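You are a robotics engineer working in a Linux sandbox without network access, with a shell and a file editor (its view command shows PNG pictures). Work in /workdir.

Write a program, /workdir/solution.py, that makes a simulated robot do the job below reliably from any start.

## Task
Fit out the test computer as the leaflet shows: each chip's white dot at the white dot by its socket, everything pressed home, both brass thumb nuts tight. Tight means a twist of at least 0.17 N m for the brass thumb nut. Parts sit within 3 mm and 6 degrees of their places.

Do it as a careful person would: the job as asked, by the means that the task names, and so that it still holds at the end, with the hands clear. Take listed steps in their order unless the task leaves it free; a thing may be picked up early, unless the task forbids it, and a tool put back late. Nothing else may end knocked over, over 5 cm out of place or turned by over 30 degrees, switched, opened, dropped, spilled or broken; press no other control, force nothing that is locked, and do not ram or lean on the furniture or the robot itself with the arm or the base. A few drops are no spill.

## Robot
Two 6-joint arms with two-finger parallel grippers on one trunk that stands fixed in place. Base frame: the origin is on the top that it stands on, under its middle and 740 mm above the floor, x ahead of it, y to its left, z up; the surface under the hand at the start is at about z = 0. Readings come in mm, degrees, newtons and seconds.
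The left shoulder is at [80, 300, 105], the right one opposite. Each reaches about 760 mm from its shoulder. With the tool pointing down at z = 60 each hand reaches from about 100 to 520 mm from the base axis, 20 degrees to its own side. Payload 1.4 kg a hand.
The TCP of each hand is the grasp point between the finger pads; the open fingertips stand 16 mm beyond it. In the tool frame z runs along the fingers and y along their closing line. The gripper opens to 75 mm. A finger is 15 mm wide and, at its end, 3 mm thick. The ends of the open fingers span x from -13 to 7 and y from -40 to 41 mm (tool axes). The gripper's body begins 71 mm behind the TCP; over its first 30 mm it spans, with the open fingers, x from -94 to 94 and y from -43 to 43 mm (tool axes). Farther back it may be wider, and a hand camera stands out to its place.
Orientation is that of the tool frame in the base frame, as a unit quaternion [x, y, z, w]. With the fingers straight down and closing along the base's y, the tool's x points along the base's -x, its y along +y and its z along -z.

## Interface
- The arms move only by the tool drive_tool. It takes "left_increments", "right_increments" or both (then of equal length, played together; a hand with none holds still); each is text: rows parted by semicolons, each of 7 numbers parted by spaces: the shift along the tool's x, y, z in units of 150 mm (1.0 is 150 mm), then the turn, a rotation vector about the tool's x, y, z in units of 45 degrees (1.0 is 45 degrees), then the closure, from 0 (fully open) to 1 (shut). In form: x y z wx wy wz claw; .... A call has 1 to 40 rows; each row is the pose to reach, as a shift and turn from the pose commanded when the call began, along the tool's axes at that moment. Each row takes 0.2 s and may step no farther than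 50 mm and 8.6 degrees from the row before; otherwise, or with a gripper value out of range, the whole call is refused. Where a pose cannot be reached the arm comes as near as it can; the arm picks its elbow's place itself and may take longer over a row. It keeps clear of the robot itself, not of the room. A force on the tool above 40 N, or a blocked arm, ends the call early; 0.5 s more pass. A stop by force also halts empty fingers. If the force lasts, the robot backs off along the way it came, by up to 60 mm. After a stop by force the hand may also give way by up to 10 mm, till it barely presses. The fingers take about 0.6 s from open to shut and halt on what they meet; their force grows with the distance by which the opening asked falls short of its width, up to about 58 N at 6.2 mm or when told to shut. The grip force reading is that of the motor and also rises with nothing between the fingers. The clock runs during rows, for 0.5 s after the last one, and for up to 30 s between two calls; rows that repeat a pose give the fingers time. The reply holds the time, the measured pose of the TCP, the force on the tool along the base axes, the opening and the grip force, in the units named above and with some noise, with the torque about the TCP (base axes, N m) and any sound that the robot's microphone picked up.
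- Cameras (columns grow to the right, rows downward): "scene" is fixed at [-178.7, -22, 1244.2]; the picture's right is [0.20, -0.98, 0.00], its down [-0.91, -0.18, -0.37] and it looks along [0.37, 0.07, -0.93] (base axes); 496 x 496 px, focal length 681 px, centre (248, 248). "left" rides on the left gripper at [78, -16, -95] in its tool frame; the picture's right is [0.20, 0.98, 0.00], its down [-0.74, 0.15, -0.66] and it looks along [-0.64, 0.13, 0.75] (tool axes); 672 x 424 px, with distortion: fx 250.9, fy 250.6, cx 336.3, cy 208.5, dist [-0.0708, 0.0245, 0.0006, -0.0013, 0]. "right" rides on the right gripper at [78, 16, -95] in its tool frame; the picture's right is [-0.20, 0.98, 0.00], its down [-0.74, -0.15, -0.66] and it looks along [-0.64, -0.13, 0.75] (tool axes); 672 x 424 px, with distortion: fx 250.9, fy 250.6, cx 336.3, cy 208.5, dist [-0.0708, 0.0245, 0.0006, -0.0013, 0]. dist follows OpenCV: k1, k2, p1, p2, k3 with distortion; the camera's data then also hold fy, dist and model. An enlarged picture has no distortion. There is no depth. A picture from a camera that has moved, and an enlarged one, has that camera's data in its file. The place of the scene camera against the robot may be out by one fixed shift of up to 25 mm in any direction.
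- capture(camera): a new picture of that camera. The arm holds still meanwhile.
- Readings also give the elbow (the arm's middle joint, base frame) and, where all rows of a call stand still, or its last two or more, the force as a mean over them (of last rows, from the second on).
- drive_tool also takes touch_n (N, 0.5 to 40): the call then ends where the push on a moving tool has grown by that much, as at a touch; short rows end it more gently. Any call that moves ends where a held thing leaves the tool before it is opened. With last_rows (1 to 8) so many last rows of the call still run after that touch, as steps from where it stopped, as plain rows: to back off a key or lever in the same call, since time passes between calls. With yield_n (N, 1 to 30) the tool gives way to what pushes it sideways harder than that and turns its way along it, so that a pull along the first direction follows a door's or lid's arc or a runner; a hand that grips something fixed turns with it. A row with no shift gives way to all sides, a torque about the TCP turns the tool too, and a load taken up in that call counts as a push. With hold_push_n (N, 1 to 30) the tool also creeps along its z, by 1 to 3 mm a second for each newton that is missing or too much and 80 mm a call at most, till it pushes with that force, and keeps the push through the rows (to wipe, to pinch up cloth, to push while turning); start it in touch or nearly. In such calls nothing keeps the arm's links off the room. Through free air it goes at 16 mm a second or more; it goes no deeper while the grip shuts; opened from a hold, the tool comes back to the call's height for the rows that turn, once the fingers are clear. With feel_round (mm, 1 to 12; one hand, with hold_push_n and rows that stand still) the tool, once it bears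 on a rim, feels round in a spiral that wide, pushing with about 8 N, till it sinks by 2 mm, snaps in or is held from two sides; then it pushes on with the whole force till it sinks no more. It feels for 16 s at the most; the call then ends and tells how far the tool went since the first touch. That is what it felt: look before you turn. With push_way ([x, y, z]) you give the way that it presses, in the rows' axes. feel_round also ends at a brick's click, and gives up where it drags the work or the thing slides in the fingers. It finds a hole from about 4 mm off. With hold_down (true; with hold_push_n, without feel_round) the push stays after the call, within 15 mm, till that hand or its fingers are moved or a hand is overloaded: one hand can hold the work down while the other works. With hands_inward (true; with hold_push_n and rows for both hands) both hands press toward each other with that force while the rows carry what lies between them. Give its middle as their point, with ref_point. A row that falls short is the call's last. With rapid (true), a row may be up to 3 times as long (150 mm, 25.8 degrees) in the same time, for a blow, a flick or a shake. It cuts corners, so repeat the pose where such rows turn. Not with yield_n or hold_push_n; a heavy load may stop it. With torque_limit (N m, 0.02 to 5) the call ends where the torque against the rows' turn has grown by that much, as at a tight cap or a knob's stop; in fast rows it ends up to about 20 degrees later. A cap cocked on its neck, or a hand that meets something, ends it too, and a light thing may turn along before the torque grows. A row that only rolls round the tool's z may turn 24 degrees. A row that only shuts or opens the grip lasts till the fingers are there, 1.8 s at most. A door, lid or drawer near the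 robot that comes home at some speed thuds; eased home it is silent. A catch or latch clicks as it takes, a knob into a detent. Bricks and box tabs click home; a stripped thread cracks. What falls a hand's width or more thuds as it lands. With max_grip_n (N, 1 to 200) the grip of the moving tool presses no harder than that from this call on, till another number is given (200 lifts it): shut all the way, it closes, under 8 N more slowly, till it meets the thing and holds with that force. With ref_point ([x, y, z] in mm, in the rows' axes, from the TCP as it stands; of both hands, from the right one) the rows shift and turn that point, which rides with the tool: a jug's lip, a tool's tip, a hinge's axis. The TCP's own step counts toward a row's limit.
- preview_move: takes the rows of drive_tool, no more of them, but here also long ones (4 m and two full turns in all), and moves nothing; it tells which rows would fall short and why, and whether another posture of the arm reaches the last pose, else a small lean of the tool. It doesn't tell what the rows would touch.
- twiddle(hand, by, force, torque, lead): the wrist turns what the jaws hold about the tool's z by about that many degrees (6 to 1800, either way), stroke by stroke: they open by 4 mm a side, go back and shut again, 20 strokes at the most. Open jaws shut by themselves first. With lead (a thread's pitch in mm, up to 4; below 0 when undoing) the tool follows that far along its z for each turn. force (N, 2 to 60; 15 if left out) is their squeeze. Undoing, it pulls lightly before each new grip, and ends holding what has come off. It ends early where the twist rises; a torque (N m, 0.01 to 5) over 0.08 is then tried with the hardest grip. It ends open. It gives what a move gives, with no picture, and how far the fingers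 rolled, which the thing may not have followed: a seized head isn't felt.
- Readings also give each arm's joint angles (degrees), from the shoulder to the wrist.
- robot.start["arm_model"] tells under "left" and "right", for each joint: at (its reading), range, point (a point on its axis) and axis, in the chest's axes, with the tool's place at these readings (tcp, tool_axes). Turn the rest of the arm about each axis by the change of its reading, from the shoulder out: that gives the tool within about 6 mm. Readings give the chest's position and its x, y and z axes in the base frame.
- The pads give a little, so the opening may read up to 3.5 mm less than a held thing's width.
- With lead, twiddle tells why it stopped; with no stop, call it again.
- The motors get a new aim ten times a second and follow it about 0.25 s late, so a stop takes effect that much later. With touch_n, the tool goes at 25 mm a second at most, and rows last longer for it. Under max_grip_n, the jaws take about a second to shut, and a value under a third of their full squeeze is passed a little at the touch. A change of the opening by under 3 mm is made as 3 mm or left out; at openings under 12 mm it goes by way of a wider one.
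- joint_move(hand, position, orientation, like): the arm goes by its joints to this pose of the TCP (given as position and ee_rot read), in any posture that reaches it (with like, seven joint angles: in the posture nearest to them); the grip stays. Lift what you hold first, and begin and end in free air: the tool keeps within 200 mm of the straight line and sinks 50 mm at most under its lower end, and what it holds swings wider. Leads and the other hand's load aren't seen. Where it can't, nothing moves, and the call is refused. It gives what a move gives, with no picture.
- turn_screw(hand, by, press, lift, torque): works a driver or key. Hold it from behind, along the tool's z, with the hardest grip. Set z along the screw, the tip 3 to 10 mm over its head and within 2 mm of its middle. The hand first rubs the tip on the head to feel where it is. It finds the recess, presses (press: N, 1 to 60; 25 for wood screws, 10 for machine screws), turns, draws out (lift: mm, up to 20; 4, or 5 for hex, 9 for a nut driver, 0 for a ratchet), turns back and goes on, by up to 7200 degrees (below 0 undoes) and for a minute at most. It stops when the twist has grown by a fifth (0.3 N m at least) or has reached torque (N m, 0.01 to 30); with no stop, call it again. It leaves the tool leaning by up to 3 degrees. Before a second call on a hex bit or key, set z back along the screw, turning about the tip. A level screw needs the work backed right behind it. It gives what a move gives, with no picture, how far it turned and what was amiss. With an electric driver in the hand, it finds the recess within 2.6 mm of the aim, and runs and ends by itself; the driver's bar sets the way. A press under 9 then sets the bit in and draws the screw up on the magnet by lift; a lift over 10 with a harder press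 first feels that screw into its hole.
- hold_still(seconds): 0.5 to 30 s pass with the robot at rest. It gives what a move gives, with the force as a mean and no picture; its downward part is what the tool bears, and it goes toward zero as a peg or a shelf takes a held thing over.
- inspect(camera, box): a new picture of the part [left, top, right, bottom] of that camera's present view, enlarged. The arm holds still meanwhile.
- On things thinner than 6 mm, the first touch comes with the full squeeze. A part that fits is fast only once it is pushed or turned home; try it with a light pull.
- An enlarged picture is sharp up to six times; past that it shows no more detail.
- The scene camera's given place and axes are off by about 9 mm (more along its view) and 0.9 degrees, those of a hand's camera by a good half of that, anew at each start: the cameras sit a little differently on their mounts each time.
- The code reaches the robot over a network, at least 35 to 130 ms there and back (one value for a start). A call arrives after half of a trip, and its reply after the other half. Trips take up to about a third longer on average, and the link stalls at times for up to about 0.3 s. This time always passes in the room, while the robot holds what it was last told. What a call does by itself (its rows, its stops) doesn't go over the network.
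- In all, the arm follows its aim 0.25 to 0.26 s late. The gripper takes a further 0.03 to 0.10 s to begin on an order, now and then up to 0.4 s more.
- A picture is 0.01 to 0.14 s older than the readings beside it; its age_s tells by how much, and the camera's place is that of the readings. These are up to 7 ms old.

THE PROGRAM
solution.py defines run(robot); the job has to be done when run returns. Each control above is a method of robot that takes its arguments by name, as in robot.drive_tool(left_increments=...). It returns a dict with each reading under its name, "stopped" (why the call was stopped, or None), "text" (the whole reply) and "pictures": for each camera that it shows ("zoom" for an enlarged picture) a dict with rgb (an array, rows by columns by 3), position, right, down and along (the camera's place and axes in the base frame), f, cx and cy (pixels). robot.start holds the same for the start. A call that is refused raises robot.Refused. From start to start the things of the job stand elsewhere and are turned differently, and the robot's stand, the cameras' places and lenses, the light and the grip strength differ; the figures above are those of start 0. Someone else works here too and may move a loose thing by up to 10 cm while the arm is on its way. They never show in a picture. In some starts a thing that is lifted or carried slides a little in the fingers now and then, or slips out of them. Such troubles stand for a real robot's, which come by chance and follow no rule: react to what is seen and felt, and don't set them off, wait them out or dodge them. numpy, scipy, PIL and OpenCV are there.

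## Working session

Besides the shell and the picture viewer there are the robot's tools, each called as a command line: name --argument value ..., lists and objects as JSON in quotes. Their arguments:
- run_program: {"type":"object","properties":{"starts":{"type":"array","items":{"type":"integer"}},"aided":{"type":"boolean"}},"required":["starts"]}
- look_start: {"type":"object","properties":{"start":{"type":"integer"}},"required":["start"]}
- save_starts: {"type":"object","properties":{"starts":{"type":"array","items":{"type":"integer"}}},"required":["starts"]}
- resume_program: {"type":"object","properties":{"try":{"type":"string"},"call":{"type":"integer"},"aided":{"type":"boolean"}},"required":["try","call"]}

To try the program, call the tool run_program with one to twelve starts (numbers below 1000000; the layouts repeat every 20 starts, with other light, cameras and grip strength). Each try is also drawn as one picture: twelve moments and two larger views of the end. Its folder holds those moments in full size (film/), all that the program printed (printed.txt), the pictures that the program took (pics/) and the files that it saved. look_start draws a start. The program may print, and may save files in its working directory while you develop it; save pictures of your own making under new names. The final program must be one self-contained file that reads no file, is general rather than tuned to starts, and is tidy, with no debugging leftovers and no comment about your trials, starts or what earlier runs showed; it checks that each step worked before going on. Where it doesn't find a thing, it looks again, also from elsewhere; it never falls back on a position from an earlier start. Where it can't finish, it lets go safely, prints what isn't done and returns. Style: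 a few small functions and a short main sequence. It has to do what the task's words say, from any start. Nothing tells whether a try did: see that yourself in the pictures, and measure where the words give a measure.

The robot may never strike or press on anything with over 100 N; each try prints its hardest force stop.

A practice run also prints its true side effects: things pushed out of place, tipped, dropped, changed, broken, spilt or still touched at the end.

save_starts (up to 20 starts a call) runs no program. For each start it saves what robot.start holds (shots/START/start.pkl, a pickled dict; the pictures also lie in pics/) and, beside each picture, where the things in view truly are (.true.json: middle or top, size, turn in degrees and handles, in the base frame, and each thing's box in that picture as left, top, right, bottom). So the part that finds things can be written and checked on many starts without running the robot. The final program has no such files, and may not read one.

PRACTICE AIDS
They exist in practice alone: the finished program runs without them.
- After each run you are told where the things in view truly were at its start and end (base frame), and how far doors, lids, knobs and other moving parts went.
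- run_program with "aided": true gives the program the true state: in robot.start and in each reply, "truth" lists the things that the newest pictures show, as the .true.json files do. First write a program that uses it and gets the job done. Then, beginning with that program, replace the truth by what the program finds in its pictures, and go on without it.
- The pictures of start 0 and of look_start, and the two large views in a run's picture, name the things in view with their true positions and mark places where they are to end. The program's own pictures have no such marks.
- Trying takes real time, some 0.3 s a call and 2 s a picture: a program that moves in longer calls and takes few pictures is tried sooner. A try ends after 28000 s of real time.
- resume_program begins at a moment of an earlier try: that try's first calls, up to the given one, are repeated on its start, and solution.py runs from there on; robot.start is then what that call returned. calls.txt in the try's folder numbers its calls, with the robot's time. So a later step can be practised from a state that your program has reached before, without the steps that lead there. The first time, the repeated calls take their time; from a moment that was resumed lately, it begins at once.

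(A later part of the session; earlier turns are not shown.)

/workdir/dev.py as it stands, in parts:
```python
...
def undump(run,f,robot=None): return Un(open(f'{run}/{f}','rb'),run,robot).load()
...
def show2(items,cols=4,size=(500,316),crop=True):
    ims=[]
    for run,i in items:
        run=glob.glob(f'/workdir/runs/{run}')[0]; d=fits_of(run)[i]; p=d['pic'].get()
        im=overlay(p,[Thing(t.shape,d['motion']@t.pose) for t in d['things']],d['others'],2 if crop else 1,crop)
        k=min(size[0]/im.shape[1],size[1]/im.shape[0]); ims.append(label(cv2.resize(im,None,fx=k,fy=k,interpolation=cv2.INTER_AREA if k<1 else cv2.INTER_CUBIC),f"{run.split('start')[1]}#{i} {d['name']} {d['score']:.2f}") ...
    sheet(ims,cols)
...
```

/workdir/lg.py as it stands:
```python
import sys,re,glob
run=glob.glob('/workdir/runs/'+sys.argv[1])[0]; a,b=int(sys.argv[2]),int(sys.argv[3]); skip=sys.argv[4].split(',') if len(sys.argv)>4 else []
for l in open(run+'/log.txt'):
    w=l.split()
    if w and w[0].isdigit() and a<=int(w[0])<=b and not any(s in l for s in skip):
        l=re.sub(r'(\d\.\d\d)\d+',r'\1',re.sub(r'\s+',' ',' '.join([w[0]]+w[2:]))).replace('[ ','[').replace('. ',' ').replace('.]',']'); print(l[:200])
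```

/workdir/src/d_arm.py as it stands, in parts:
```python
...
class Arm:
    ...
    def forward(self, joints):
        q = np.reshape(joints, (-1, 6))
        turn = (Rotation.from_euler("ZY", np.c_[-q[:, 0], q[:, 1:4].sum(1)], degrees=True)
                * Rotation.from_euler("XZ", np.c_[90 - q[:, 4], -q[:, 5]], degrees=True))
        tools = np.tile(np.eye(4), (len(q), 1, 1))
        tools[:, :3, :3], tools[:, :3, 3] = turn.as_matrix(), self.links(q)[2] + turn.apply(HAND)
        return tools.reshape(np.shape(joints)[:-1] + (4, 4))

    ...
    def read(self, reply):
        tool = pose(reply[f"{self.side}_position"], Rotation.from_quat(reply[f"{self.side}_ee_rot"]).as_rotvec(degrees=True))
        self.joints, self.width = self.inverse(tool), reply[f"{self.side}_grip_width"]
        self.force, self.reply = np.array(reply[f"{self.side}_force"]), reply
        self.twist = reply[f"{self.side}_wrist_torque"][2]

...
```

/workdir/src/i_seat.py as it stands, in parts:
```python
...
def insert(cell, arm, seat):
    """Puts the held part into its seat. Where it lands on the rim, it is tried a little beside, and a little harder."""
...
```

```bash
cd /workdir && python lg.py 077_start125 729 830 | cut -c1-190; sed -n '760,772p;800,813p' runs/077_start125/calls.txt | cut -c1-200
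```

```text
729 fit#415 sight BOARD 0.82 n=472 [0.6 -0.6 1.1 0.1 -0.1 -0.3] 0.1s
729 fit#416 seated 13
729 seen at seat 0.87 -0.07 0.42 [0.06 0.03 -0.31 0.28 0.19 -0.02]
729 CHECKPOINT
729 STEP 14 blue card
729 MOVE blue card right True grip 4.14 [414.94 -235.36 7.5 1.22 -0.96 -76.22] [-70.13 310.42] tilt -29.99 [3.24 -0 67.36]
732 fit#417 sight RACK 0.96 n=344 [-2.5 1.4 -4.6 -0.3 0.5 0.3] 0.2s
734 fit#418 sight RACK 0.78 n=570 [-0.1 1.3 0.2 -0.3 -0.3 0.2] 0.5s
737 fit#419 sight RACK 0.76 n=648 [-0.3 0.6 0.2 -0.2 0.2 -0 ] 0.6s
738 gripped [0.64 -0 -0.42 0 -0.33 0 ] 0.6
739 held [7 16 4] tilt 0 est 1 w 0.6 F [-4.8 0.1 -2.2]
740 fit#420 stays RACK 0.92 n=598 [-1 -0.9 -0.3 -0.1 0.2 -0.1] 0.1s
741 held [-6 10 1] tilt 14 est 14 w 0.6 F [1.9 0.1 0.7]
745 fit#421 show_held blue card 0.91 n=140 [0.7 3.1 -1 -0.4 -0.2 -1 ] 0.1s
745 fit#422 show_held FINGERS 0.84 n=68 [0.2 0.2 -0.4 0.2 -0.2 -0 ] 0.5s
745 SHOWN 0.85 0.83 [0.46 -0.25 0.03 0.15 -0.41 -0.18]
745 fit#423 joint 0.85 n=250
745 fit#424 joint 0.85 n=250
746 held [-10 8 -15] tilt 1 est 0 w 0.3 F [4.8 5 3.9]
747 fit#425 sight BOARD 0.79 n=384 [0.3 0.9 -0.5 0.3 -0 0 ] 0.1s
747 fit#426 see_held blue card 0.42 n=95 [0.1 -0 -0 0.1 0.1 0.1] 0.1s
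747 fit#427 see_held blue card 0.90 n=127 [-0.3 1.4 -15.8 1.4 0.2 0.6] 0.5s
747 SLID 0.41 0.89
747 miss [-2.08 -0.14 4.95 -0.93 -0.12 -0.2 ] in hand [-0.34 0.01 -0 0.01 0.24 0.64]
748 held [-11 8 2] tilt 1 est 0 w 0.3 F [-0.2 -0.6 -0.7]
749 held [-11 8 1] tilt 1 est 0 w 0.3 F [0.8 0.7 0.4]
750 held [-11 8 2] tilt 1 est 0 w 0.3 F [-1.1 -1.2 -1.3]
751 held [-11 8 1] tilt 1 est 0 w 0.3 F [-1.7 -2 -1.5]
752 fit#428 sight BOARD 0.81 n=458 [1.2 -1 -0.6 0.1 0.1 -0.2] 0.3s
752 fit#429 see_held blue card 0.93 n=117 [0.7 -0.3 -0.1 -0.1 -0.3 0.2] 0.1s
752 fit#430 see_held blue card 0.97 n=113 [0.1 -2.1 -1.3 -1.6 0.1 0.3] 0.1s
752 miss [1.61 -0.99 -0.6 0.05 0.33 0.08] in hand [0.66 -0.32 -0.05 -0.12 -0.27 0.16]
753 held [-11 8 1] tilt 1 est 1 w 0.3 F [-1.3 -0.5 -1.2]
754 held [-11 8 1] tilt 1 est 0 w 0.3 F [-1.3 -1.6 -1.1]
755 held [-11 9 2] tilt 0 est 1 w 0.3 F [-0.4 0.3 1.5]
756 held [-12 8 2] tilt 1 est 1 w 0.3 F [1 2.2 1.2]
757 fit#431 sight BOARD 0.78 n=404 [0.2 0.3 -0.4 0.1 -0.1 0 ] 0.1s
757 fit#432 see_held blue card 0.95 n=111 [0.3 -0.5 -0.2 -0.3 -0.3 0.5] 0.0s
757 fit#433 see_held blue card 0.98 n=113 [0.1 -2 -1.3 -1.5 0.1 0.3] 0.0s
757 miss [1.33 -0.52 -1.32 0.23 -0.13 -0.34] in hand [0.3 -0.53 -0.15 -0.25 -0.26 0.54]
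758 held [-11 8 2] tilt 1 est 1 w 0.3 F [-1 -0.6 -0.3]
759 fit#434 sight BOARD 0.80 n=443 [0 -0.3 0.5 -0 -0 -0 ] 0.2s
759 fit#435 see_held blue card 0.92 n=114 [0.6 -0.3 -0.1 -0.1 -0.3 0.2] 0.0s
759 fit#436 see_held blue card 0.97 n=106 [-0 -2.1 -1.3 -1.6 0.2 0.3] 0.0s
759 miss [-0.32 -0.25 0.05 -0.08 -0.06 0.53] in hand [0.64 -0.31 -0.06 -0.11 -0.28 0.17]
760 held [-11 8 2] tilt 1 est 1 w 0.3 F [2.3 2.7 5.6]
761 held [-6 13 9] tilt 3 est 1 w 0.3 F [0.2 1.2 24.1]
762 held [-10 8 1] tilt 2 est 2 w 0.3 F [-0.9 -1.9 0 ]
764 held [-6 14 15] tilt 3 est 2 w 0.3 F [-1.4 1.1 26.5]
765 held [-11 8 2] tilt 2 est 2 w 0.3 F [-0.1 1.3 1.7]
766 fit#437 sight BOARD 0.73 n=412 [-1.2 0.5 -0.3 -0.1 -0.1 0.1] 0.1s
766 fit#438 see_held blue card 0.57 n=127 [0.2 0.1 0.2 -0.1 -0 0.2] 0.2s
766 fit#439 see_held blue card 0.81 n=124 [0.6 5.7 1.2 4.7 -0.1 0.5] 0.5s
766 SLID 0.56 0.80
766 pushed 26 5.29 6.26 [2.76 8.23 0.26 5.78 0.15 0.07] [-0.1 1.3 1.7]
768 held [-5 11 14] tilt 2 est 4 w 0.3 F [0 1.9 30.1]
769 held [-17 7 -5] tilt 28 est 36 w 0.3 F [0.7 2 1 ]
770 fit#440 sight BOARD 0.00 n=0 [0 0 0 0 0 0] 0.1s
771 fit#441 sight BOARD 0.00 n=0 [0 0 0 0 0 0] 0.0s
771 TROUBLE Lost('the board, tray or rack is not where it was')
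772 held [-16 7 -4] tilt 29 est 37 w 0.3 F [0.2 0.6 -2.1]
774 held [-7 2 3] tilt 43 est 36 w 0.3 F [1.2 1.8 0.7]
775 fit#442 find_board BOARD 0.10 n=845 [-0.7 -0.5 -0.3 0 0 -2.1] 1.8s
775 fit#443 find_board BOARD 0.09 n=645 [1 0.3 0.2 0 0 -1.7] 1.0s
775 fit#444 find_board BOARD 0.08 n=352 [1.4 0.7 0.1 0 0 2 ] 1.1s
776 held [-5 4 3] tilt 56 est 49 w 0.3 F [1.1 2.4 0.6]
777 fit#445 find_board BOARD 0.52 n=579 [2.7 -0.2 0.4 0.1 0 -0.2] 2.2s
777 fit#446 find_board BOARD 0.25 n=163 [-3.1 2.4 -0.2 -0 -0 1.8] 0.6s
777 fit#447 find_board BOARD 0.00 n=0 [0 0 0 0 0 -0] 0.3s
778 held [-11 6 3] tilt 18 est 10 w 0.3 F [1.2 1.9 1.9]
782 fit#448 show_held blue card 0.46 n=115 [-1.6 -3.1 3.7 -1.4 0.8 0.1] 0.4s
782 fit#449 show_held FINGERS 0.88 n=82 [2.5 2.7 -5.8 1.2 -1.3 -0.1] 0.3s
782 SHOWN 0.85 0.87 [10.37 0.23 -5.76 -0.18 8.39 0.15]
782 fit#450 joint 0.85 n=229
782 fit#451 joint 0.85 n=229
783 held [-9 9 0] tilt 0 est 0 w 0.3 F [-0.1 0.2 0.4]
784 fit#452 sight BOARD 0.78 n=387 [-2.6 1.6 -1.5 0.6 -0.1 0.1] 0.1s
784 fit#453 see_held blue card 0.90 n=90 [0.1 -0.1 0 -0 0 -0.1] 0.1s
784 fit#454 see_held blue card 0.99 n=92 [0 -0.7 -0 -0.5 0 -0.1] 0.4s
784 miss [-4.05 3.45 -12.83 0.61 0.08 0.9 ] in hand [0.12 -0.08 0.03 -0.04 0.01 -0.05]
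785 held [-11 10 1] tilt 0 est 1 w 0.3 F [0.9 1.1 0.7]
786 held [-10 10 1] tilt 0 est 0 w 0.3 F [0.2 -0.1 -1.4]
787 held [-11 11 1] tilt 0 est 1 w 0.3 F [-1.3 -1.2 -0.5]
788 held [-11 10 1] tilt 1 est 1 w 0.3 F [-0.3 0.5 1 ]
789 fit#455 sight BOARD 0.76 n=413 [1.4 -1.1 0.1 -0 -0 -0.2] 0.1s
789 fit#456 see_held blue card 0.88 n=108 [-0 -0.3 -0.3 -0 -0.1 0.1] 0.0s
789 fit#457 see_held blue card 0.90 n=110 [-0.1 -0.8 -0.8 -0.8 0 0.1] 0.1s
789 miss [1.03 -2.13 -1.84 -0.3 0.16 -0.31] in hand [-0.03 -0.33 -0.32 -0.01 -0.12 0.13]
790 held [-12 11 1] tilt 0 est 0 w 0.3 F [-2.1 -1.5 -0.5]
791 held [-11 11 0] tilt 0 est 1 w 0.3 F [0.2 0.6 1.1]
792 held [-11 10 1] tilt 0 est 1 w 0.3 F [0.5 0.5 0.6]
793 held [-12 11 0] tilt 0 est 0 w 0.3 F [-1.3 -1.4 -0.7]
794 fit#458 sight BOARD 0.74 n=428 [-0.2 -0.3 0 -0.1 0.2 -0.1] 0.2s
794 fit#459 see_held blue card 0.90 n=111 [0.2 0.1 0 0 -0 -0.1] 0.0s
794 fit#460 see_held blue card 0.96 n=109 [-0 -0.1 -0.6 -0.3 -0.1 0.2] 0.1s
794 miss [-0.68 0.22 1.07 0.19 0.12 0.06] in hand [0.19 0.08 0.03 0.03 -0.04 -0.07]
795 held [-11 11 0] tilt 0 est 1 w 0.3 F [-1.6 -1.2 -0.9]
796 held [-11 10 1] tilt 0 est 0 w 0.3 F [-0.5 -0.3 0.7]
797 fit#461 sight BOARD 0.73 n=425 [-0.1 0.1 -0 -0.1 0.1 0.1] 0.1s
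797 fit#462 see_held blue card 0.87 n=111 [0.2 0.1 0 0 -0.1 -0.1] 0.0s
797 fit#463 see_held blue card 0.97 n=106 [0.2 -0.1 0.1 -0.1 -0.1 -0.1] 0.3s
797 miss [-0.49 -0.04 -1.36 -0.11 0.25 0.09] in hand [0.24 0.12 0.04 0.04 -0.07 -0.07]
798 held [-11 11 1] tilt 2 est 1 w 0.3 F [1.5 0 5.4]
799 held [-6 14 9] tilt 3 est 1 w 0.3 F [1.2 0.5 23.7]
800 held [-11 10 1] tilt 2 est 1 w 0.3 F [1 0.8 2.3]
802 held [-5 16 14] tilt 3 est 2 w 0.3 F [2 1.7 27.4]
803 held [-11 10 1] tilt 2 est 1 w 0.3 F [-1.4 -1.8 -0.7]
804 fit#464 sight BOARD 0.74 n=401 [-0.9 0.7 -0.5 0.2 -0.2 0.2] 0.1s
804 fit#465 see_held blue card 0.60 n=107 [-0.1 0.4 0.5 -0.2 0.1 -0 ] 0.1s
804 fit#466 see_held blue card 0.86 n=115 [0.1 5.3 1.8 4.2 -0 0.2] 0.4s
804 SLID 0.59 0.86
804 pushed 26 5.99 7.20 [1.87 5.62 1.82 4.8 0.37 -0.06] [-1.4 -1.8 -0.7]
806 REPLY drive_tool {} | stopped in row 9 (right hand): the arm was blocked; the commanded pose is now the measured one | right joints allow a turn about the tool's z of: [150.0, -80.0] / s
807 held [-11 7 -1] tilt 2 est 5 w 0.3 F [-1.2 -1 0.7]
808 held [-11 7 -1] tilt 2 est 5 w 0.3 F [-2.7 -3 -0.6]
809 fit#467 sight BOARD 0.69 n=365 [0.6 -0.3 0.2 0 0 -0.1] 0.1s
809 fit#468 see_held blue card 0.85 n=113 [0.2 -0.1 0 -0 -0 0.1] 0.0s
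809 fit#469 see_held blue card 0.76 n=102 [-0.5 -4.5 -0.6 -3.8 0.2 0.1] 0.4s
809 pushed 26 5.74 6.75 [1.77 5.53 1.76 4.57 0.14 -0.02] [-2.7 -3 -0.6]
810 held [-10 7 -1] tilt 1 est 4 w 0.3 F [-2.9 -3.6 -6.4]
811 REPLY drive_tool {} | stopped in row 4 (right hand): the held thing left the tool; the commanded pose is now the measured one | right joints allow a turn about the tool's z of: [140.0, -
812 TROUBLE Lost('the blue card is not where it was')
819 LOOKOUT left [80 25 60 83 110 -100]
820 fit#470 search BOARD 0.74 n=544 [0.6 -5.2 1.3 -0.6 0.1 -1 ] 0.4s
821 fit#471 fit_holder RACK 0.95 n=319 [10.6 9.3 0.3 -0.1 0 0.9] 0.2s
822 LOOKOUT left [60 0 90 83 110 -100]
823 fit#472 search BOARD 0.61 n=288 [1.2 -0.7 -0.4 0 -0.3 -0.7] 0.2s
824 fit#473 fit_holder TRAY 0.89 n=461 [-0.9 -0.2 0.3 0.1 0.2 1 ] 0.1s
825 LOOKOUT left [60 25 60 60 90 100]
826 fit#474 search BOARD 0.89 n=225 [-0.6 -4.9 -1.1 -0.3 0.6 -1.1] 0.1s
827 fit#475 fit_holder RACK 0.99 n=300 [0.3 -0.2 0.9 0.1 -0.3 0.1] 0.1s
828 LOOKOUT left [40 0 90 60 70 100]
829 fit#476 search BOARD 0.71 n=263 [-0.8 -4.6 -0.8 -0.4 0.2 -0.8] 0.2s
830 fit#477 fit_holder RACK 0.98 n=482 [-0.6 0.4 0.2 -0.1 -0.1 -0.1] 0.1s
760 1422.6 s drive_tool
761 1429.8 s drive_tool
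762 1433.3 s drive_tool
763 1441.9 s drive_tool
764 1442.8 s drive_tool
765 1446.8 s drive_tool
766 1447.0 s inspect
767 1456.2 s drive_tool
768 1458.2 s drive_tool
769 1463.4 s drive_tool
770 1463.5 s inspect
771 1463.7 s inspect
772 1466.0 s drive_tool
800 1526.0 s drive_tool
801 1534.7 s drive_tool
802 1535.9 s drive_tool
803 1540.1 s drive_tool
804 1540.3 s inspect
805 1549.5 s drive_tool
806 1552.3 s drive_tool
807 1553.2 s joint_move
808 1554.2 s drive_tool
809 1554.3 s inspect
810 1556.5 s drive_tool
811 1558.5 s drive_tool
812 1559.4 s joint_move
813 1561.4 s drive_tool
```

```bash
cd /workdir && cat t93.py; python t93.py 077_start125 759 812 | cut -c1-200; python -c "from dev import *; show2([('077_start125',k) for k in (435,439,466,468)],2,(700,520),crop=False)"
```

```text
from dev import *
run=glob.glob('/workdir/runs/'+sys.argv[1])[0]; D=undump(run,'drives.pkl'); cell=undump(run,'cell.pkl')
for d in D:
    if int(sys.argv[2])<=d['n']<=int(sys.argv[3]):
        a=cell.arms[d['side']=='right']; T=a.forward(d['told']+d['offsets']); P=a.forward(d['joints']+d['offsets'])
        print(d['n'],'told',T[:3,3].round(1),'is',P[:3,3].round(1),'dq',(d['told']-d['joints']).round(2),d['joints'].round(),'F',d['force'])
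760 told [346.9  71.2  95.9] is [347.1  72.  106.1] dq [ 0.21  0.6   1.26 -1.04  0.58  0.42] [-52.  29.  72.  52. 106.  32.] F [2.3 2.7 5.6]
761 told [304.3   5.1   9.5] is [343.7  69.4  92.8] dq [ 0.08  7.72  5.5   9.66 -4.09 -0.03] [-52.  30.  73.  51. 106.  32.] F [ 0.2  1.2 24.1]
762 told [346.9  71.2  95.9] is [346.9  73.  100. ] dq [-0.01  0.22  0.41 -0.05 -0.41  0.15] [-52.  30.  73.  51. 107.  32.] F [-0.9 -1.9  0. ]
764 told [295.4 -12.3  -5. ] is [343.8  68.8  87. ] dq [ 0.12  8.84  6.74 11.77 -5.44  0.01] [-52.  31.  74.  51. 106.  32.] F [-1.4  1.1 26.5]
765 told [346.9  71.2  95.9] is [347.4  72.8  99.9] dq [ 0.02  0.38  0.12  0.25 -0.17 -0.02] [-52.  30.  73.  50. 106.  32.] F [-0.1  1.3  1.7]
768 told [285.1 -29.  -12.8] is [342.3  68.4  86.1] dq [ 0.23 10.38  7.27 14.67 -6.58 -0.15] [-52.  31.  74.  51. 106.  32.] F [ 0.   1.9 30.1]
769 told [346.9  71.2  95.9] is [364.1 101.4 235.1] dq [-1.59 17.37 -8.44 23.05 -6.72  2.83] [-51.  13.  82.  27. 113.  29.] F [0.7 2.  1. ]
772 told [347.2  71.6 120.9] is [358.1  89.9 254.8] dq [ -2.18  19.95 -12.99  25.13  -7.28   2.86] [-50.  10.  80.  31. 114.  29.] F [ 0.2  0.6 -2.1]
774 told [257.3 -26.3 164.8] is [258.5 -24.  166.4] dq [-0.2  -0.42  1.06 -0.3  -0.37 -0.04] [-71.  17.  78.  77.  68.  29.] F [1.2 1.8 0.7]
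776 told [248.  -57.2 239.7] is [247.2 -54.5 237.7] dq [ 0.08 -0.78  0.6  -0.22 -0.43  0.46] [-77.   3.  83.  83.  61.  62.] F [1.1 2.4 0.6]
778 told [305.1 -60.9 202.4] is [305.  -60.9 202.3] dq [ 0.05  0.06 -0.11  0.09 -0.03 -0.38] [-46.  14.  69.  79.  91.  -4.] F [1.2 1.9 1.9]
780 told [226.7 133.3 292.7] is [227.4 131.6 292. ] dq [ 0.04 -0.42  0.15  0.03  0.14 -0.56] [ 43. -20.  85.  81.  89.  -0.] F [ 0.1  1.5 -2.1]
782 told [325.1 300.  310. ] is [319.8 296.6 306.6] dq [-1.59  0.37 -0.45 -1.02 -1.75 -1.63] [ -0. -21.  86.  74.  91.   1.] F [-1.  -1.5 -0.3]
783 told [347.5  72.6 121.8] is [348.5  70.4 124.1] dq [-0.18  0.46 -0.18 -0.01  0.37  0.53] [-51.  27.  72.  52. 108.  32.] F [-0.1  0.2  0.4]
785 told [345.2  73.  108.1] is [344.9  72.2 109.4] dq [ 0.12  0.36 -0.23  0.05  0.5   0.22] [-52.  27.  76.  48. 108.  32.] F [0.9 1.1 0.7]
786 told [345.   73.6 109.3] is [344.6  72.9 110.8] dq [ 0.11  0.04  0.36 -0.56  0.33 -0.04] [-52.  27.  75.  49. 108.  32.] F [ 0.2 -0.1 -1.4]
787 told [345.1  73.7 109.6] is [343.4  72.6 109.2] dq [ 0.1   0.45 -0.72  0.27  0.14  0.15] [-52.  27.  76.  48. 109.  32.] F [-1.3 -1.2 -0.5]
788 told [345.8  74.  110.8] is [345.2  74.  113.6] dq [ 0.09  0.27  0.19 -0.24  0.14  0.2 ] [-52.  27.  75.  49. 108.  32.] F [-0.3  0.5  1. ]
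790 told [347.3  72.7 109.9] is [346.1  72.3 111.6] dq [ 0.14  0.26  0.03 -0.3   0.17 -0.07] [-52.  27.  75.  49. 108.  32.] F [-2.1 -1.5 -0.5]
791 told [347.5  72.7 109.9] is [346.8  72.5 113.1] dq [ 0.17  0.33  0.22 -0.37  0.36  0.03] [-52.  27.  75.  49. 108.  32.] F [0.2 0.6 1.1]
792 told [347.3  72.7 109.1] is [346.5  72.9 110.5] dq [ 0.18  0.25 -0.09  0.05  0.27  0.23] [-52.  27.  75.  48. 108.  32.] F [0.5 0.5 0.6]
793 told [347.3  72.3 109.8] is [346.8  71.9 110.1] dq [ 0.19  0.04  0.09 -0.24  0.52  0.05] [-52.  27.  75.  49. 108.  32.] F [-1.3 -1.4 -0.7]
795 told [347.   72.1 110.3] is [345.5  71.4 111. ] dq [ 0.17  0.37 -0.37  0.04  0.32  0.22] [-52.  27.  75.  49. 108.  32.] F [-1.6 -1.2 -0.9]
796 told [347.4  72.4 110.4] is [346.4  72.1 112.4] dq [ 0.24  0.32  0.   -0.2   0.49  0.15] [-52.  27.  75.  49. 108.  32.] F [-0.5 -0.3  0.7]
798 told [347.3  72.2  95.3] is [347.2  72.3 106.3] dq [ 0.07  0.91  0.92 -0.94  0.21  0.28] [-51.  27.  77.  46. 108.  32.] F [1.5 0.  5.4]
799 told [300.4  -0.8   5.3] is [343.1  68.9  91.1] dq [ 0.02  7.79  5.41 11.01 -5.04  0.08] [-51.  28.  78.  46. 109.  32.] F [ 1.2  0.5 23.7]
800 told [347.3  72.2  95.3] is [347.8  72.   99.6] dq [-0.23  0.42  0.18 -0.14 -0.45  0.09] [-51.  27.  78.  46. 109.  32.] F [1.  0.8 2.3]
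802 told [290.5 -18.8  -9. ] is [342.9  68.   86.1] dq [ 0.01  9.03  6.64 13.15 -6.49  0.07] [-51.  28.  79.  46. 109.  32.] F [ 2.   1.7 27.4]
803 told [347.3  72.2  95.3] is [347.1  72.3  99.1] dq [-0.08  0.45  0.04 -0.03 -0.24  0.27] [-51.  27.  78.  46. 109.  32.] F [-1.4 -1.8 -0.7]
807 told [346.5  72.6  98.6] is [346.9  72.6  99.7] dq [-0.03  0.06  0.13 -0.06  0.05  0.15] [-51.  27.  78.  46. 109.  32.] F [-1.2 -1.   0.7]
808 told [347.3  72.2  95.3] is [347.3  72.2  99.3] dq [-0.07  0.3   0.37 -0.38 -0.16  0.14] [-51.  27.  78.  46. 109.  32.] F [-2.7 -3.  -0.6]
810 told [347.4  72.4 110.5] is [346.1  72.7 100.5] dq [ 0.03 -0.88 -0.71  0.59 -0.35 -0.03] [-51.  28.  75.  48. 109.  32.] F [-2.9 -3.6 -6.4]
```

View /workdir/v/a.png

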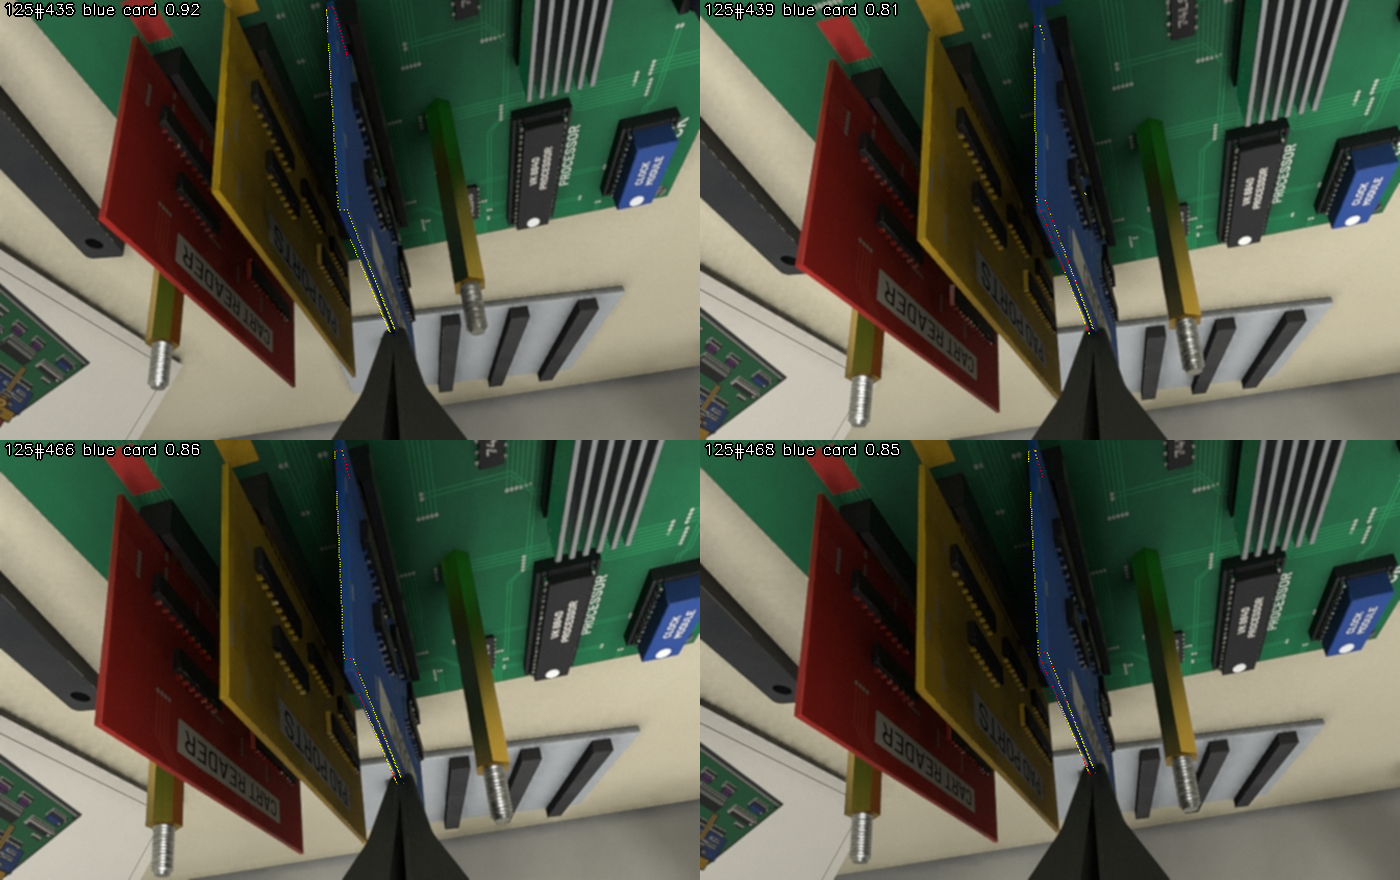

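```bash
cd /workdir && grep -n "REPLY" dev.py | cut -c1-260; python - <<'EOF'
from dev import *
run=glob.glob('/workdir/runs/077_start125')[0]; D=undump(run,'drives.pkl')
for d in D:
    if 764<=d['n']<=769: print({k:v for k,v in d.items() if k not in('offsets',)})
EOF
python - <<'EOF'
import sys; sys.path.insert(0,'/workdir')
from dev import *
for run in sorted(glob.glob('/workdir/runs/07[4-7]_start*')):
    try: D=undump(run,'drives.pkl'); cell=undump(run,'cell.pkl')
    except Exception as e: continue
    for d in D:
        a=cell.arms[d['side']=='right']; T=a.forward(d['told']); P=a.forward(d['joints'])
        if P[2,3]-T[2,3]>25 and d['force'][2]<8: print(run[-12:],d['n'],T[:3,3].round(),P[:3,3].round(),d['force'])
EOF
```

```text
60:                log('  REPLY',name,{k:v for k,v in kw.items() if 'incr' not in k},'|',o.get('stopped'),'|',' / '.join(l for l in o['text'].split('\n') if not any(l.strip().startswith(w) for w in SKIP))[:420])
{'n': 764, 'side': 'right', 'told': array([-52.11,  39.69,  80.25,  63.01, 100.75,  32.17]), 'joints': array([-52.23,  30.85,  73.51,  51.25, 106.19,  32.16]), 'force': array([-1.4,  1.1, 26.5]), 'torque': array([0.15, 0.13, 0.09]), 'kw': {}, 'ok': True}
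{'n': 765, 'side': 'right', 'told': array([-52.11,  29.92,  73.34,  50.53, 106.25,  32.04]), 'joints': array([-52.13,  29.54,  73.22,  50.28, 106.42,  32.06]), 'force': array([-0.1,  1.3,  1.7]), 'torque': array([-0.07,  0.01,  0.  ]), 'kw': {}, 'ok': True}
{'n': 768, 'side': 'right', 'told': array([-52.11,  41.04,  81.25,  65.73,  99.62,  32.08]), 'joints': array([-52.34,  30.66,  73.99,  51.07, 106.2 ,  32.22]), 'force': array([ 0. ,  1.9, 30.1]), 'torque': array([0.17, 0.13, 0.03]), 'kw': {}, 'ok': True}
{'n': 769, 'side': 'right', 'told': array([-52.11,  29.92,  73.34,  50.53, 106.25,  32.04]), 'joints': array([-50.52,  12.55,  81.78,  27.48, 112.97,  29.21]), 'force': array([0.7, 2. , 1. ]), 'torque': array([-0.04, -0.01, -0.03]), 'kw': {}, 'ok': True}
077_start125 769 [334.  91. 104.] [347. 119. 247.] [0.7 2.  1. ]
077_start125 772 [334.  91. 129.] [341. 107. 267.] [ 0.2  0.6 -2.1]
```

```bash
cd /workdir && sed -n 30,110p dev.py | cut -c1-330; grep -n "CARDS =\|MEMORY =\|^def card\|^class Kind" -A14 src/b_models.py | head -90 | cut -c1-200
```

```text
        if p[0]=='COVER': v=list(v.values())
        return v if len(p)==1 else v.shape if p[1]=='shape' else v[p[2]] if p[1]=='[]' else v[p[2]].shape
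@functools.cache
def pic_index(run): return [(f[:-5]+'.png',json.load(open(f))) for f in sorted(glob.glob(f'{run}/pics/*_*.json')) if 'true' not in f]
def pic_file(run,cam,given,call):
    if not call:
        f=f'{run}/pics/000_{cam}.png'
        return f if os.path.exists(f) else sorted(glob.glob(f"/workdir/runs/*_start{run.split('_start')[1]}/pics/000_{cam}.png"))[0]
    L=[(f,d) for f,d in pic_index(run) if f.endswith(cam+'.png') and abs(np.array(d['position'])-given[:3,3]).max()<.01 and abs(np.array(d['along'])-given[:3,2]).max()<2e-4]
    if isinstance(call,tuple): L=[(f,d) for f,d in L if (d['f'],d['cx'],d['cy'],d.get('age_s'))==call[1:]]
    if not L:
        for other in sorted(glob.glob(f"/workdir/runs/*_start{run.split('_start')[1]}"))[::-1]:
            if os.path.basename(other)<os.path.basename(run): return pic_file(other,cam,given,call)
    return L[0][0]
class LazyPic:
    def __init__(s,*a): s.a=a; s.call=a[1]
    def get(s):
        run,call,cam,P,given,tint=s.a; f=pic_file(run,cam,given,call)
        d=json.load(open(f[:-4]+'.json')); d['rgb']=cv2.imread(f)[...,::-1].copy(); p=Picture(d,tint); p.pose,p.given=P,given; p.call,p.cam,p.tint=call,cam,tint; return p
def dump(o,f):
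    with open(f,'wb') as h: Pk(h).dump(o)
def undump(run,f,robot=None): return Un(open(f'{run}/{f}','rb'),run,robot).load()
class Robot:
    def __init__(s,r): s.r=r; s.start=r.start; s.Refused=r.Refused; s.n=0; s.p=0; s.t=0; s.real=0; s.truth=r.start.get('truth')
    def __getattr__(s,name):
        def call(**kw):
            t=time.time(); s.n+=1; s.p+=1+(name=='inspect'); o=getattr(s.r,name)(**kw); s.real+=time.time()-t; s.t=o.get('t',s.t); s.last=o
            for c,p in o.get('pictures',{}).items(): p['call'],p['cam']=(s.n,p['f'],p['cx'],p['cy'],p.get('age_s')),c
            if o.get('truth'): s.truth=o['truth']
            if o.get('stopped') or 'out of reach' in o.get('text','') or (name in ('twiddle',) or 'feel_round' in kw) or any(w in o.get('text','') for w in ('ound','crack','thud')):
                log('  REPLY',name,{k:v for k,v in kw.items() if 'incr' not in k},'|',o.get('stopped'),'|',' / '.join(l for l in o['text'].split('\n') if not any(l.strip().startswith(w) for w in SKIP))[:420])
            return o
        return call
SKIP=('t:','left_','right_','chest','stopped')
ROBOT=[None]; FITS=[]
def log(*a): R=ROBOT[0]; out('%4d %6.0f'%(R.n,R.t) if R else '',*a)
G['log']=log
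_init=Picture.__init__
def init(s,data,tint=1.0):
    _init(s,data,tint); s.given=s.pose; s.call=data.get('call',0); s.cam=data.get('cam','scene' if data['rgb'].shape[1]==496 else 'left'); s.tint=tint
Picture.__init__=init
_fit=fit
def name_of(t): return getattr(getattr(t,'kind',None),'name',None) or (shape_names().get(id(t.shape)) or ('?',))[0]
def fit(picture,things,others,doubt,frame=None,tries=1,enough=0.75):
    t=time.time(); f=_fit(picture,things,others,doubt,frame,tries,enough)
    if ROBOT[0] and not (sys._getframe(1).f_code.co_name=='find_stock' and f.score<0.5):
        cp=lambda L:[Thing(x.shape,x.pose.copy()) for x in L]
        FITS.append(dict(pic=picture,things=cp(things),others=cp(others),doubt=doubt,frame=frame,tries=tries,enough=enough,motion=f.motion,score=f.score,count=f.count,name=name_of(things[0]),by=sys._getframe(1).f_code.co_name))
        log('   fit#%d'%(len(FITS)-1),FITS[-1]['by'],FITS[-1]['name'],'%.2f n=%d'%(f.score,f.count),gap(things[0].pose,f.motion@things[0].pose).round(1),'%.1fs'%(time.time()-t))
        FITS[-1]['pic']=light(picture)
    return f
_seated=seated_pose; SEATED=[]
def seated_pose(views,part,seat):
    r=_seated(views,part,seat)
    if ROBOT[0]:
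        cp=lambda L:[Thing(x.shape,x.pose.copy()) for x in L]
        if len(views)==2: SEATED.append(None)
        SEATED[-1]=([(light(p),cp(o)) for p,o in views],part.kind,seat,r,truth(part.kind.name.split()[0].lower()))
        FITS.append(dict(pic=light(views[-1][0]),things=[Thing(part.shape,seat)],others=cp(views[-1][1]),doubt=None,frame=None,tries=0,enough=0,motion=r[0]@inv(seat),score=r[1],count=0,name=part.kind.name,by='seated'))
        log('   fit#%d'%(len(FITS)-1),'seated',len(SEATED)-1)
    return r
G['seated_pose']=seated_pose
def log_views(views,part,f):
    if ROBOT[0]:
        cp=lambda L:[Thing(x.shape,x.pose.copy()) for x in L]
        for p,o in views:
            FITS.append(dict(pic=light(p),things=cp([part]),others=cp(o),doubt=None,frame=None,tries=0,enough=0,motion=f.motion,score=f.score,count=f.count,name=part.kind.name,by='joint'))
            log('   fit#%d'%(len(FITS)-1),'joint %.2f n=%d'%(f.score,f.count))
G['log_views']=log_views
def light(p):
    q=Picture.__new__(Picture); q.__dict__={k:v for k,v in p.__dict__.items() if k not in('log','rgb')}; return q
G['fit']=fit
CELL=[None]; _cinit=Cell.__init__
def cinit(s,*a): _cinit(s,*a); CELL[0]=s
Cell.__init__=cinit
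_route=route
def route(arm,goal,relief,load=None):
    try: return _route(arm,goal,relief,load)
    except Trouble: log('NO ROUTE',arm.side,arm.joints+arm.offsets,goal); raise
G['route']=route
DRIVES=[]; _drive=Arm.drive
57:class Kind:
58-    """A kind of part, standing on z = 0; it is gripped across y."""
59-    name: str
60-    solids: list
61-    bite: float             # height of the fingertips when it is gripped
62-    depth: float = 0.0      # how far it sinks into its seat
63-    offsets: tuple = (0,)   # where along x it may be gripped
64-    turns: tuple = (0,)     # the ways round it may go
65-    push: float = 3.0       # the force that takes it home
66-    home: float = 1.0       # how far it may then seem to stand out
67-
68-    def __post_init__(self):
69-        self.shape, self.skin = Shape(self.solids, 0.7), skin(self.solids, 2.5)
70-        self.height = self.shape.bounds[:, 1, 2].max()
71-        gripped = self.shape.bounds[self.shape.bounds[:, 1, 2] > self.bite, :, :2].reshape(-1, 2)
--
81:def card(name, paint):
82-    chips = [box(x, -2.1, z - 4.4, z + 4.4, length, 2.6, VAGUE)
83-             for x, z, length in ((-26, 39, 34), (21, 39, 19), (-30, 23, 19), (-2, 23, 19), (28, 23, 24))]
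84-    solids = [box(0, 0, 7.2, 68, 100, 1.6, (*paint[:3], 1)), box(0, 0, 0, 7.2, 68, 1.6, VAGUE)]
85-    return Kind(name, solids + chips, 50, 7.2, (0, -15, 15, -30, 30), push=26, home=2)
86-
87-
88-def rounded(length, width, radius, height, paint):
89-    corners = [drum(i * (length / 2 - radius), j * (width / 2 - radius), 0, height, 2 * radius, paint)[0] for i in (-1, 1) for j in (-1, 1)]
90-    return np.concatenate(corners), paint
91-
92-
93-PROCESSOR, VIDEO = chip("processor", 50.6, 7.6, BLACK), chip("video chip", 50.6, 7.6, PLUM)
94-ROM = chip("ROM", 35.3, 7.6, MAUVE, drum(-4.1, 0, 7.6, 7.65, 7.5, (165, 180, 190, 0)))
95-CLOCK = chip("clock chip", 30.2, 12.6, BLUE)
--
104:MEMORY = Kind("memory module", [box(0, 0, 5.2, 24.5, 89, 1.3, GREEN), box(0, 0, 0, 5.2, 74, 1.3, VAGUE)]
105-              + [box(10.64 * (k - 3.5), -1.9, 9.4, 22.4, 7.5, 2.5, BLACK) for k in range(8)], 12, 5.2, (0, -15, 15), push=22, home=2)
106:CARDS = card("red card", RED), card("yellow card", YELLOW), card("blue card", BLUE)
107-BAR = Kind("clamp bar", [rounded(118, 18, 4, 7.8, BLACK)] + [drum(x, 0, 7.8, 7.85, 7, (90, 85, 70, 1)) for x in (-49, 49)],
108-           1.5, 15, (0, -15, 15), (0, 180), home=3.5)
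109-NUT = Kind("thumb nut", [drum(0, 0, 4.7, 13, 22.4, BRASS, 24), drum(0, 0, 0, 4.7, 11.4, BRASS), drum(0, 0, 13, 13.05, 6.4, (60, 45, 20, 1))],
110-           0.3, 7, turns=tuple(range(0, 360, 20)))
111-
112-FUSE_PLACES = [flat(x, -76, 16.3, 90) for x in (-26, 16)]
113-# What goes where on the board, in the leaflet's order.
114-SEATS = ([(kind, flat(x, y, 16.2)) for kind, (x, y, _) in zip((PROCESSOR, VIDEO, ROM, ROM, CLOCK), SOCKETS)]
115-         + [(FUSE, place) for place in FUSE_PLACES] + [(SINK, flat(-16, -38, 22.3))]
116-         + [(MEMORY, flat(68, 14 + 24 * k, 16.3)) for k in (3, 2, 1, 0)]
117-         + [(kind, flat(-55, 72 - 26 * k, 18.2)) for k, kind in enumerate(CARDS)]
118-         + [(BAR, flat(-55, 46, 86.4, 90))] + [(NUT, flat(*post, 94.2)) for post in POSTS])
119-
120-# Where parts may stand in the holders.
```

```bash
cd /workdir && cat > t94.py <<'EOF'
import glob,re,sys
import numpy as np
rows=[]
for run in sorted(glob.glob('/workdir/runs/0[67]*_start*')):
    try: L=open(run+'/log.txt').read().split('\n')
    except: continue
    step=None; seq=[]
    def flush():
        if step and seq and any(k in step for k in('card','memory')): rows.append((run[-12:],step,list(seq)))
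    for l in L:
        w=l.split()
        if len(w)<3: continue
        if w[2]=='STEP': flush(); step=' '.join(w[3:]); seq=[]
        elif w[2]=='pushed': seq.append('p%.1f/%.1f'%(float(w[4]),float(w[5])))
        elif w[2:5]==['seen','at','seat']: seq.append('s%.1f'%float(w[6]))
        elif w[2]=='TROUBLE': seq.append('!!'+' '.join(w[3:])[:40])
    flush()
print(len(rows))
for r in rows:
    ps=[s for s in r[2] if s[0]=='p']; ss=[float(s[1:]) for s in r[2] if s[0]=='s']
    if any(float(p[1:].split('/')[0])>2.5 and float(p.split('/')[1])>2 for p in ps) or any(s>1.5 for s in ss): print(r[0],r[1],' '.join(r[2]))
EOF
python t94.py | cut -c1-260
```

```text
Traceback (most recent call last):
  File "/workdir/t94.py", line 14, in <module>
    elif w[2]=='pushed': seq.append('p%.1f/%.1f'%(float(w[4]),float(w[5])))
                                                              ~~~~~^^^^^^
ValueError: could not convert string to float: '['
```

```bash
cd /workdir && sed -i "s/elif w\[2\]=='pushed': /elif w[2]=='pushed' and not w[5].startswith('['): /" t94.py && python t94.py | cut -c1-260
```

```text
680
/061_start27 8 memory module p3.3/4.4 s0.2 s0.4
/062_start20 11 memory module p2.6/5.0 s-0.0 s0.3
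/062_start25 13 yellow card p3.2/7.2 s1.1 s0.3
/062_start25 14 blue card p2.5/6.5 s3.3 s0.1 s0.0
/063_start25 13 yellow card p2.6/6.4 s0.5 s0.0
/064_start11 12 red card p6.7/4.6 p0.7/5.5 s0.4 s0.7
/064_start13 12 red card p6.6/6.4 p-0.8/6.0 s0.1 !!Lost('the board, tray or rack is not whe !!Lost('the red card is not where it was') !!Trouble('no red card is in sight') !!Trouble('no red card is in sight') !!Trouble('no red card is in sight') !!Trouble('no 
s/064_start9 14 blue card p1.7/6.6 s1.7 s0.0 s-0.1
s/066_start0 12 red card p3.9/2.8 p3.7/3.7 p0.5/6.0 s-0.7
/066_start15 14 blue card p11.0/0.1 p6.1/6.2 p14.7/0.1 !!Trouble('the hand met something') p10.2/0.3 p9.1/0.0 p9.7/0.3 p9.0/0.5 p9.6/0.2 p2.3/6.3 s-0.2
s/066_start7 12 red card p3.9/3.8 p4.4/3.8 p4.5/3.7 p0.9/7.4 s-0.2
/069_start50 14 blue card p3.5/5.8 p3.5/5.4 s-0.4
/069_start58 14 blue card p9.3/0.2 p9.1/0.2 p9.9/0.0 p9.9/0.1 p9.7/0.1 p4.8/5.7 p4.8/5.2 p3.9/6.4 p3.9/6.2 p3.0/6.3 s-0.4
/069_start59 14 blue card p10.6/-0.1 p11.7/0.1 p12.7/1.8 !!Trouble("the blue card can't be lined up p8.9/0.3 p13.0/0.2 p12.6/-0.1 p5.4/5.3 p5.2/5.2 p11.7/-0.2 p3.0/5.6 s0.4
076_start116 10 memory module p6.9/6.6 p5.7/7.6 !!Lost('the board, tray or rack is not whe p6.8/2.3 p6.7/2.1 p0.9/4.5 s0.0
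076_start121 14 blue card p3.7/5.6 p3.5/5.2 p1.9/5.4 s0.1
077_start125 14 blue card p5.3/6.3 !!Lost('the board, tray or rack is not whe p6.0/7.2 p5.7/6.8 !!Lost('the blue card is not where it was' !!Trouble('no blue card is in sight') !!Trouble('no blue card is in sight') !!Trouble('no blue card is in sight') !!Troub
```

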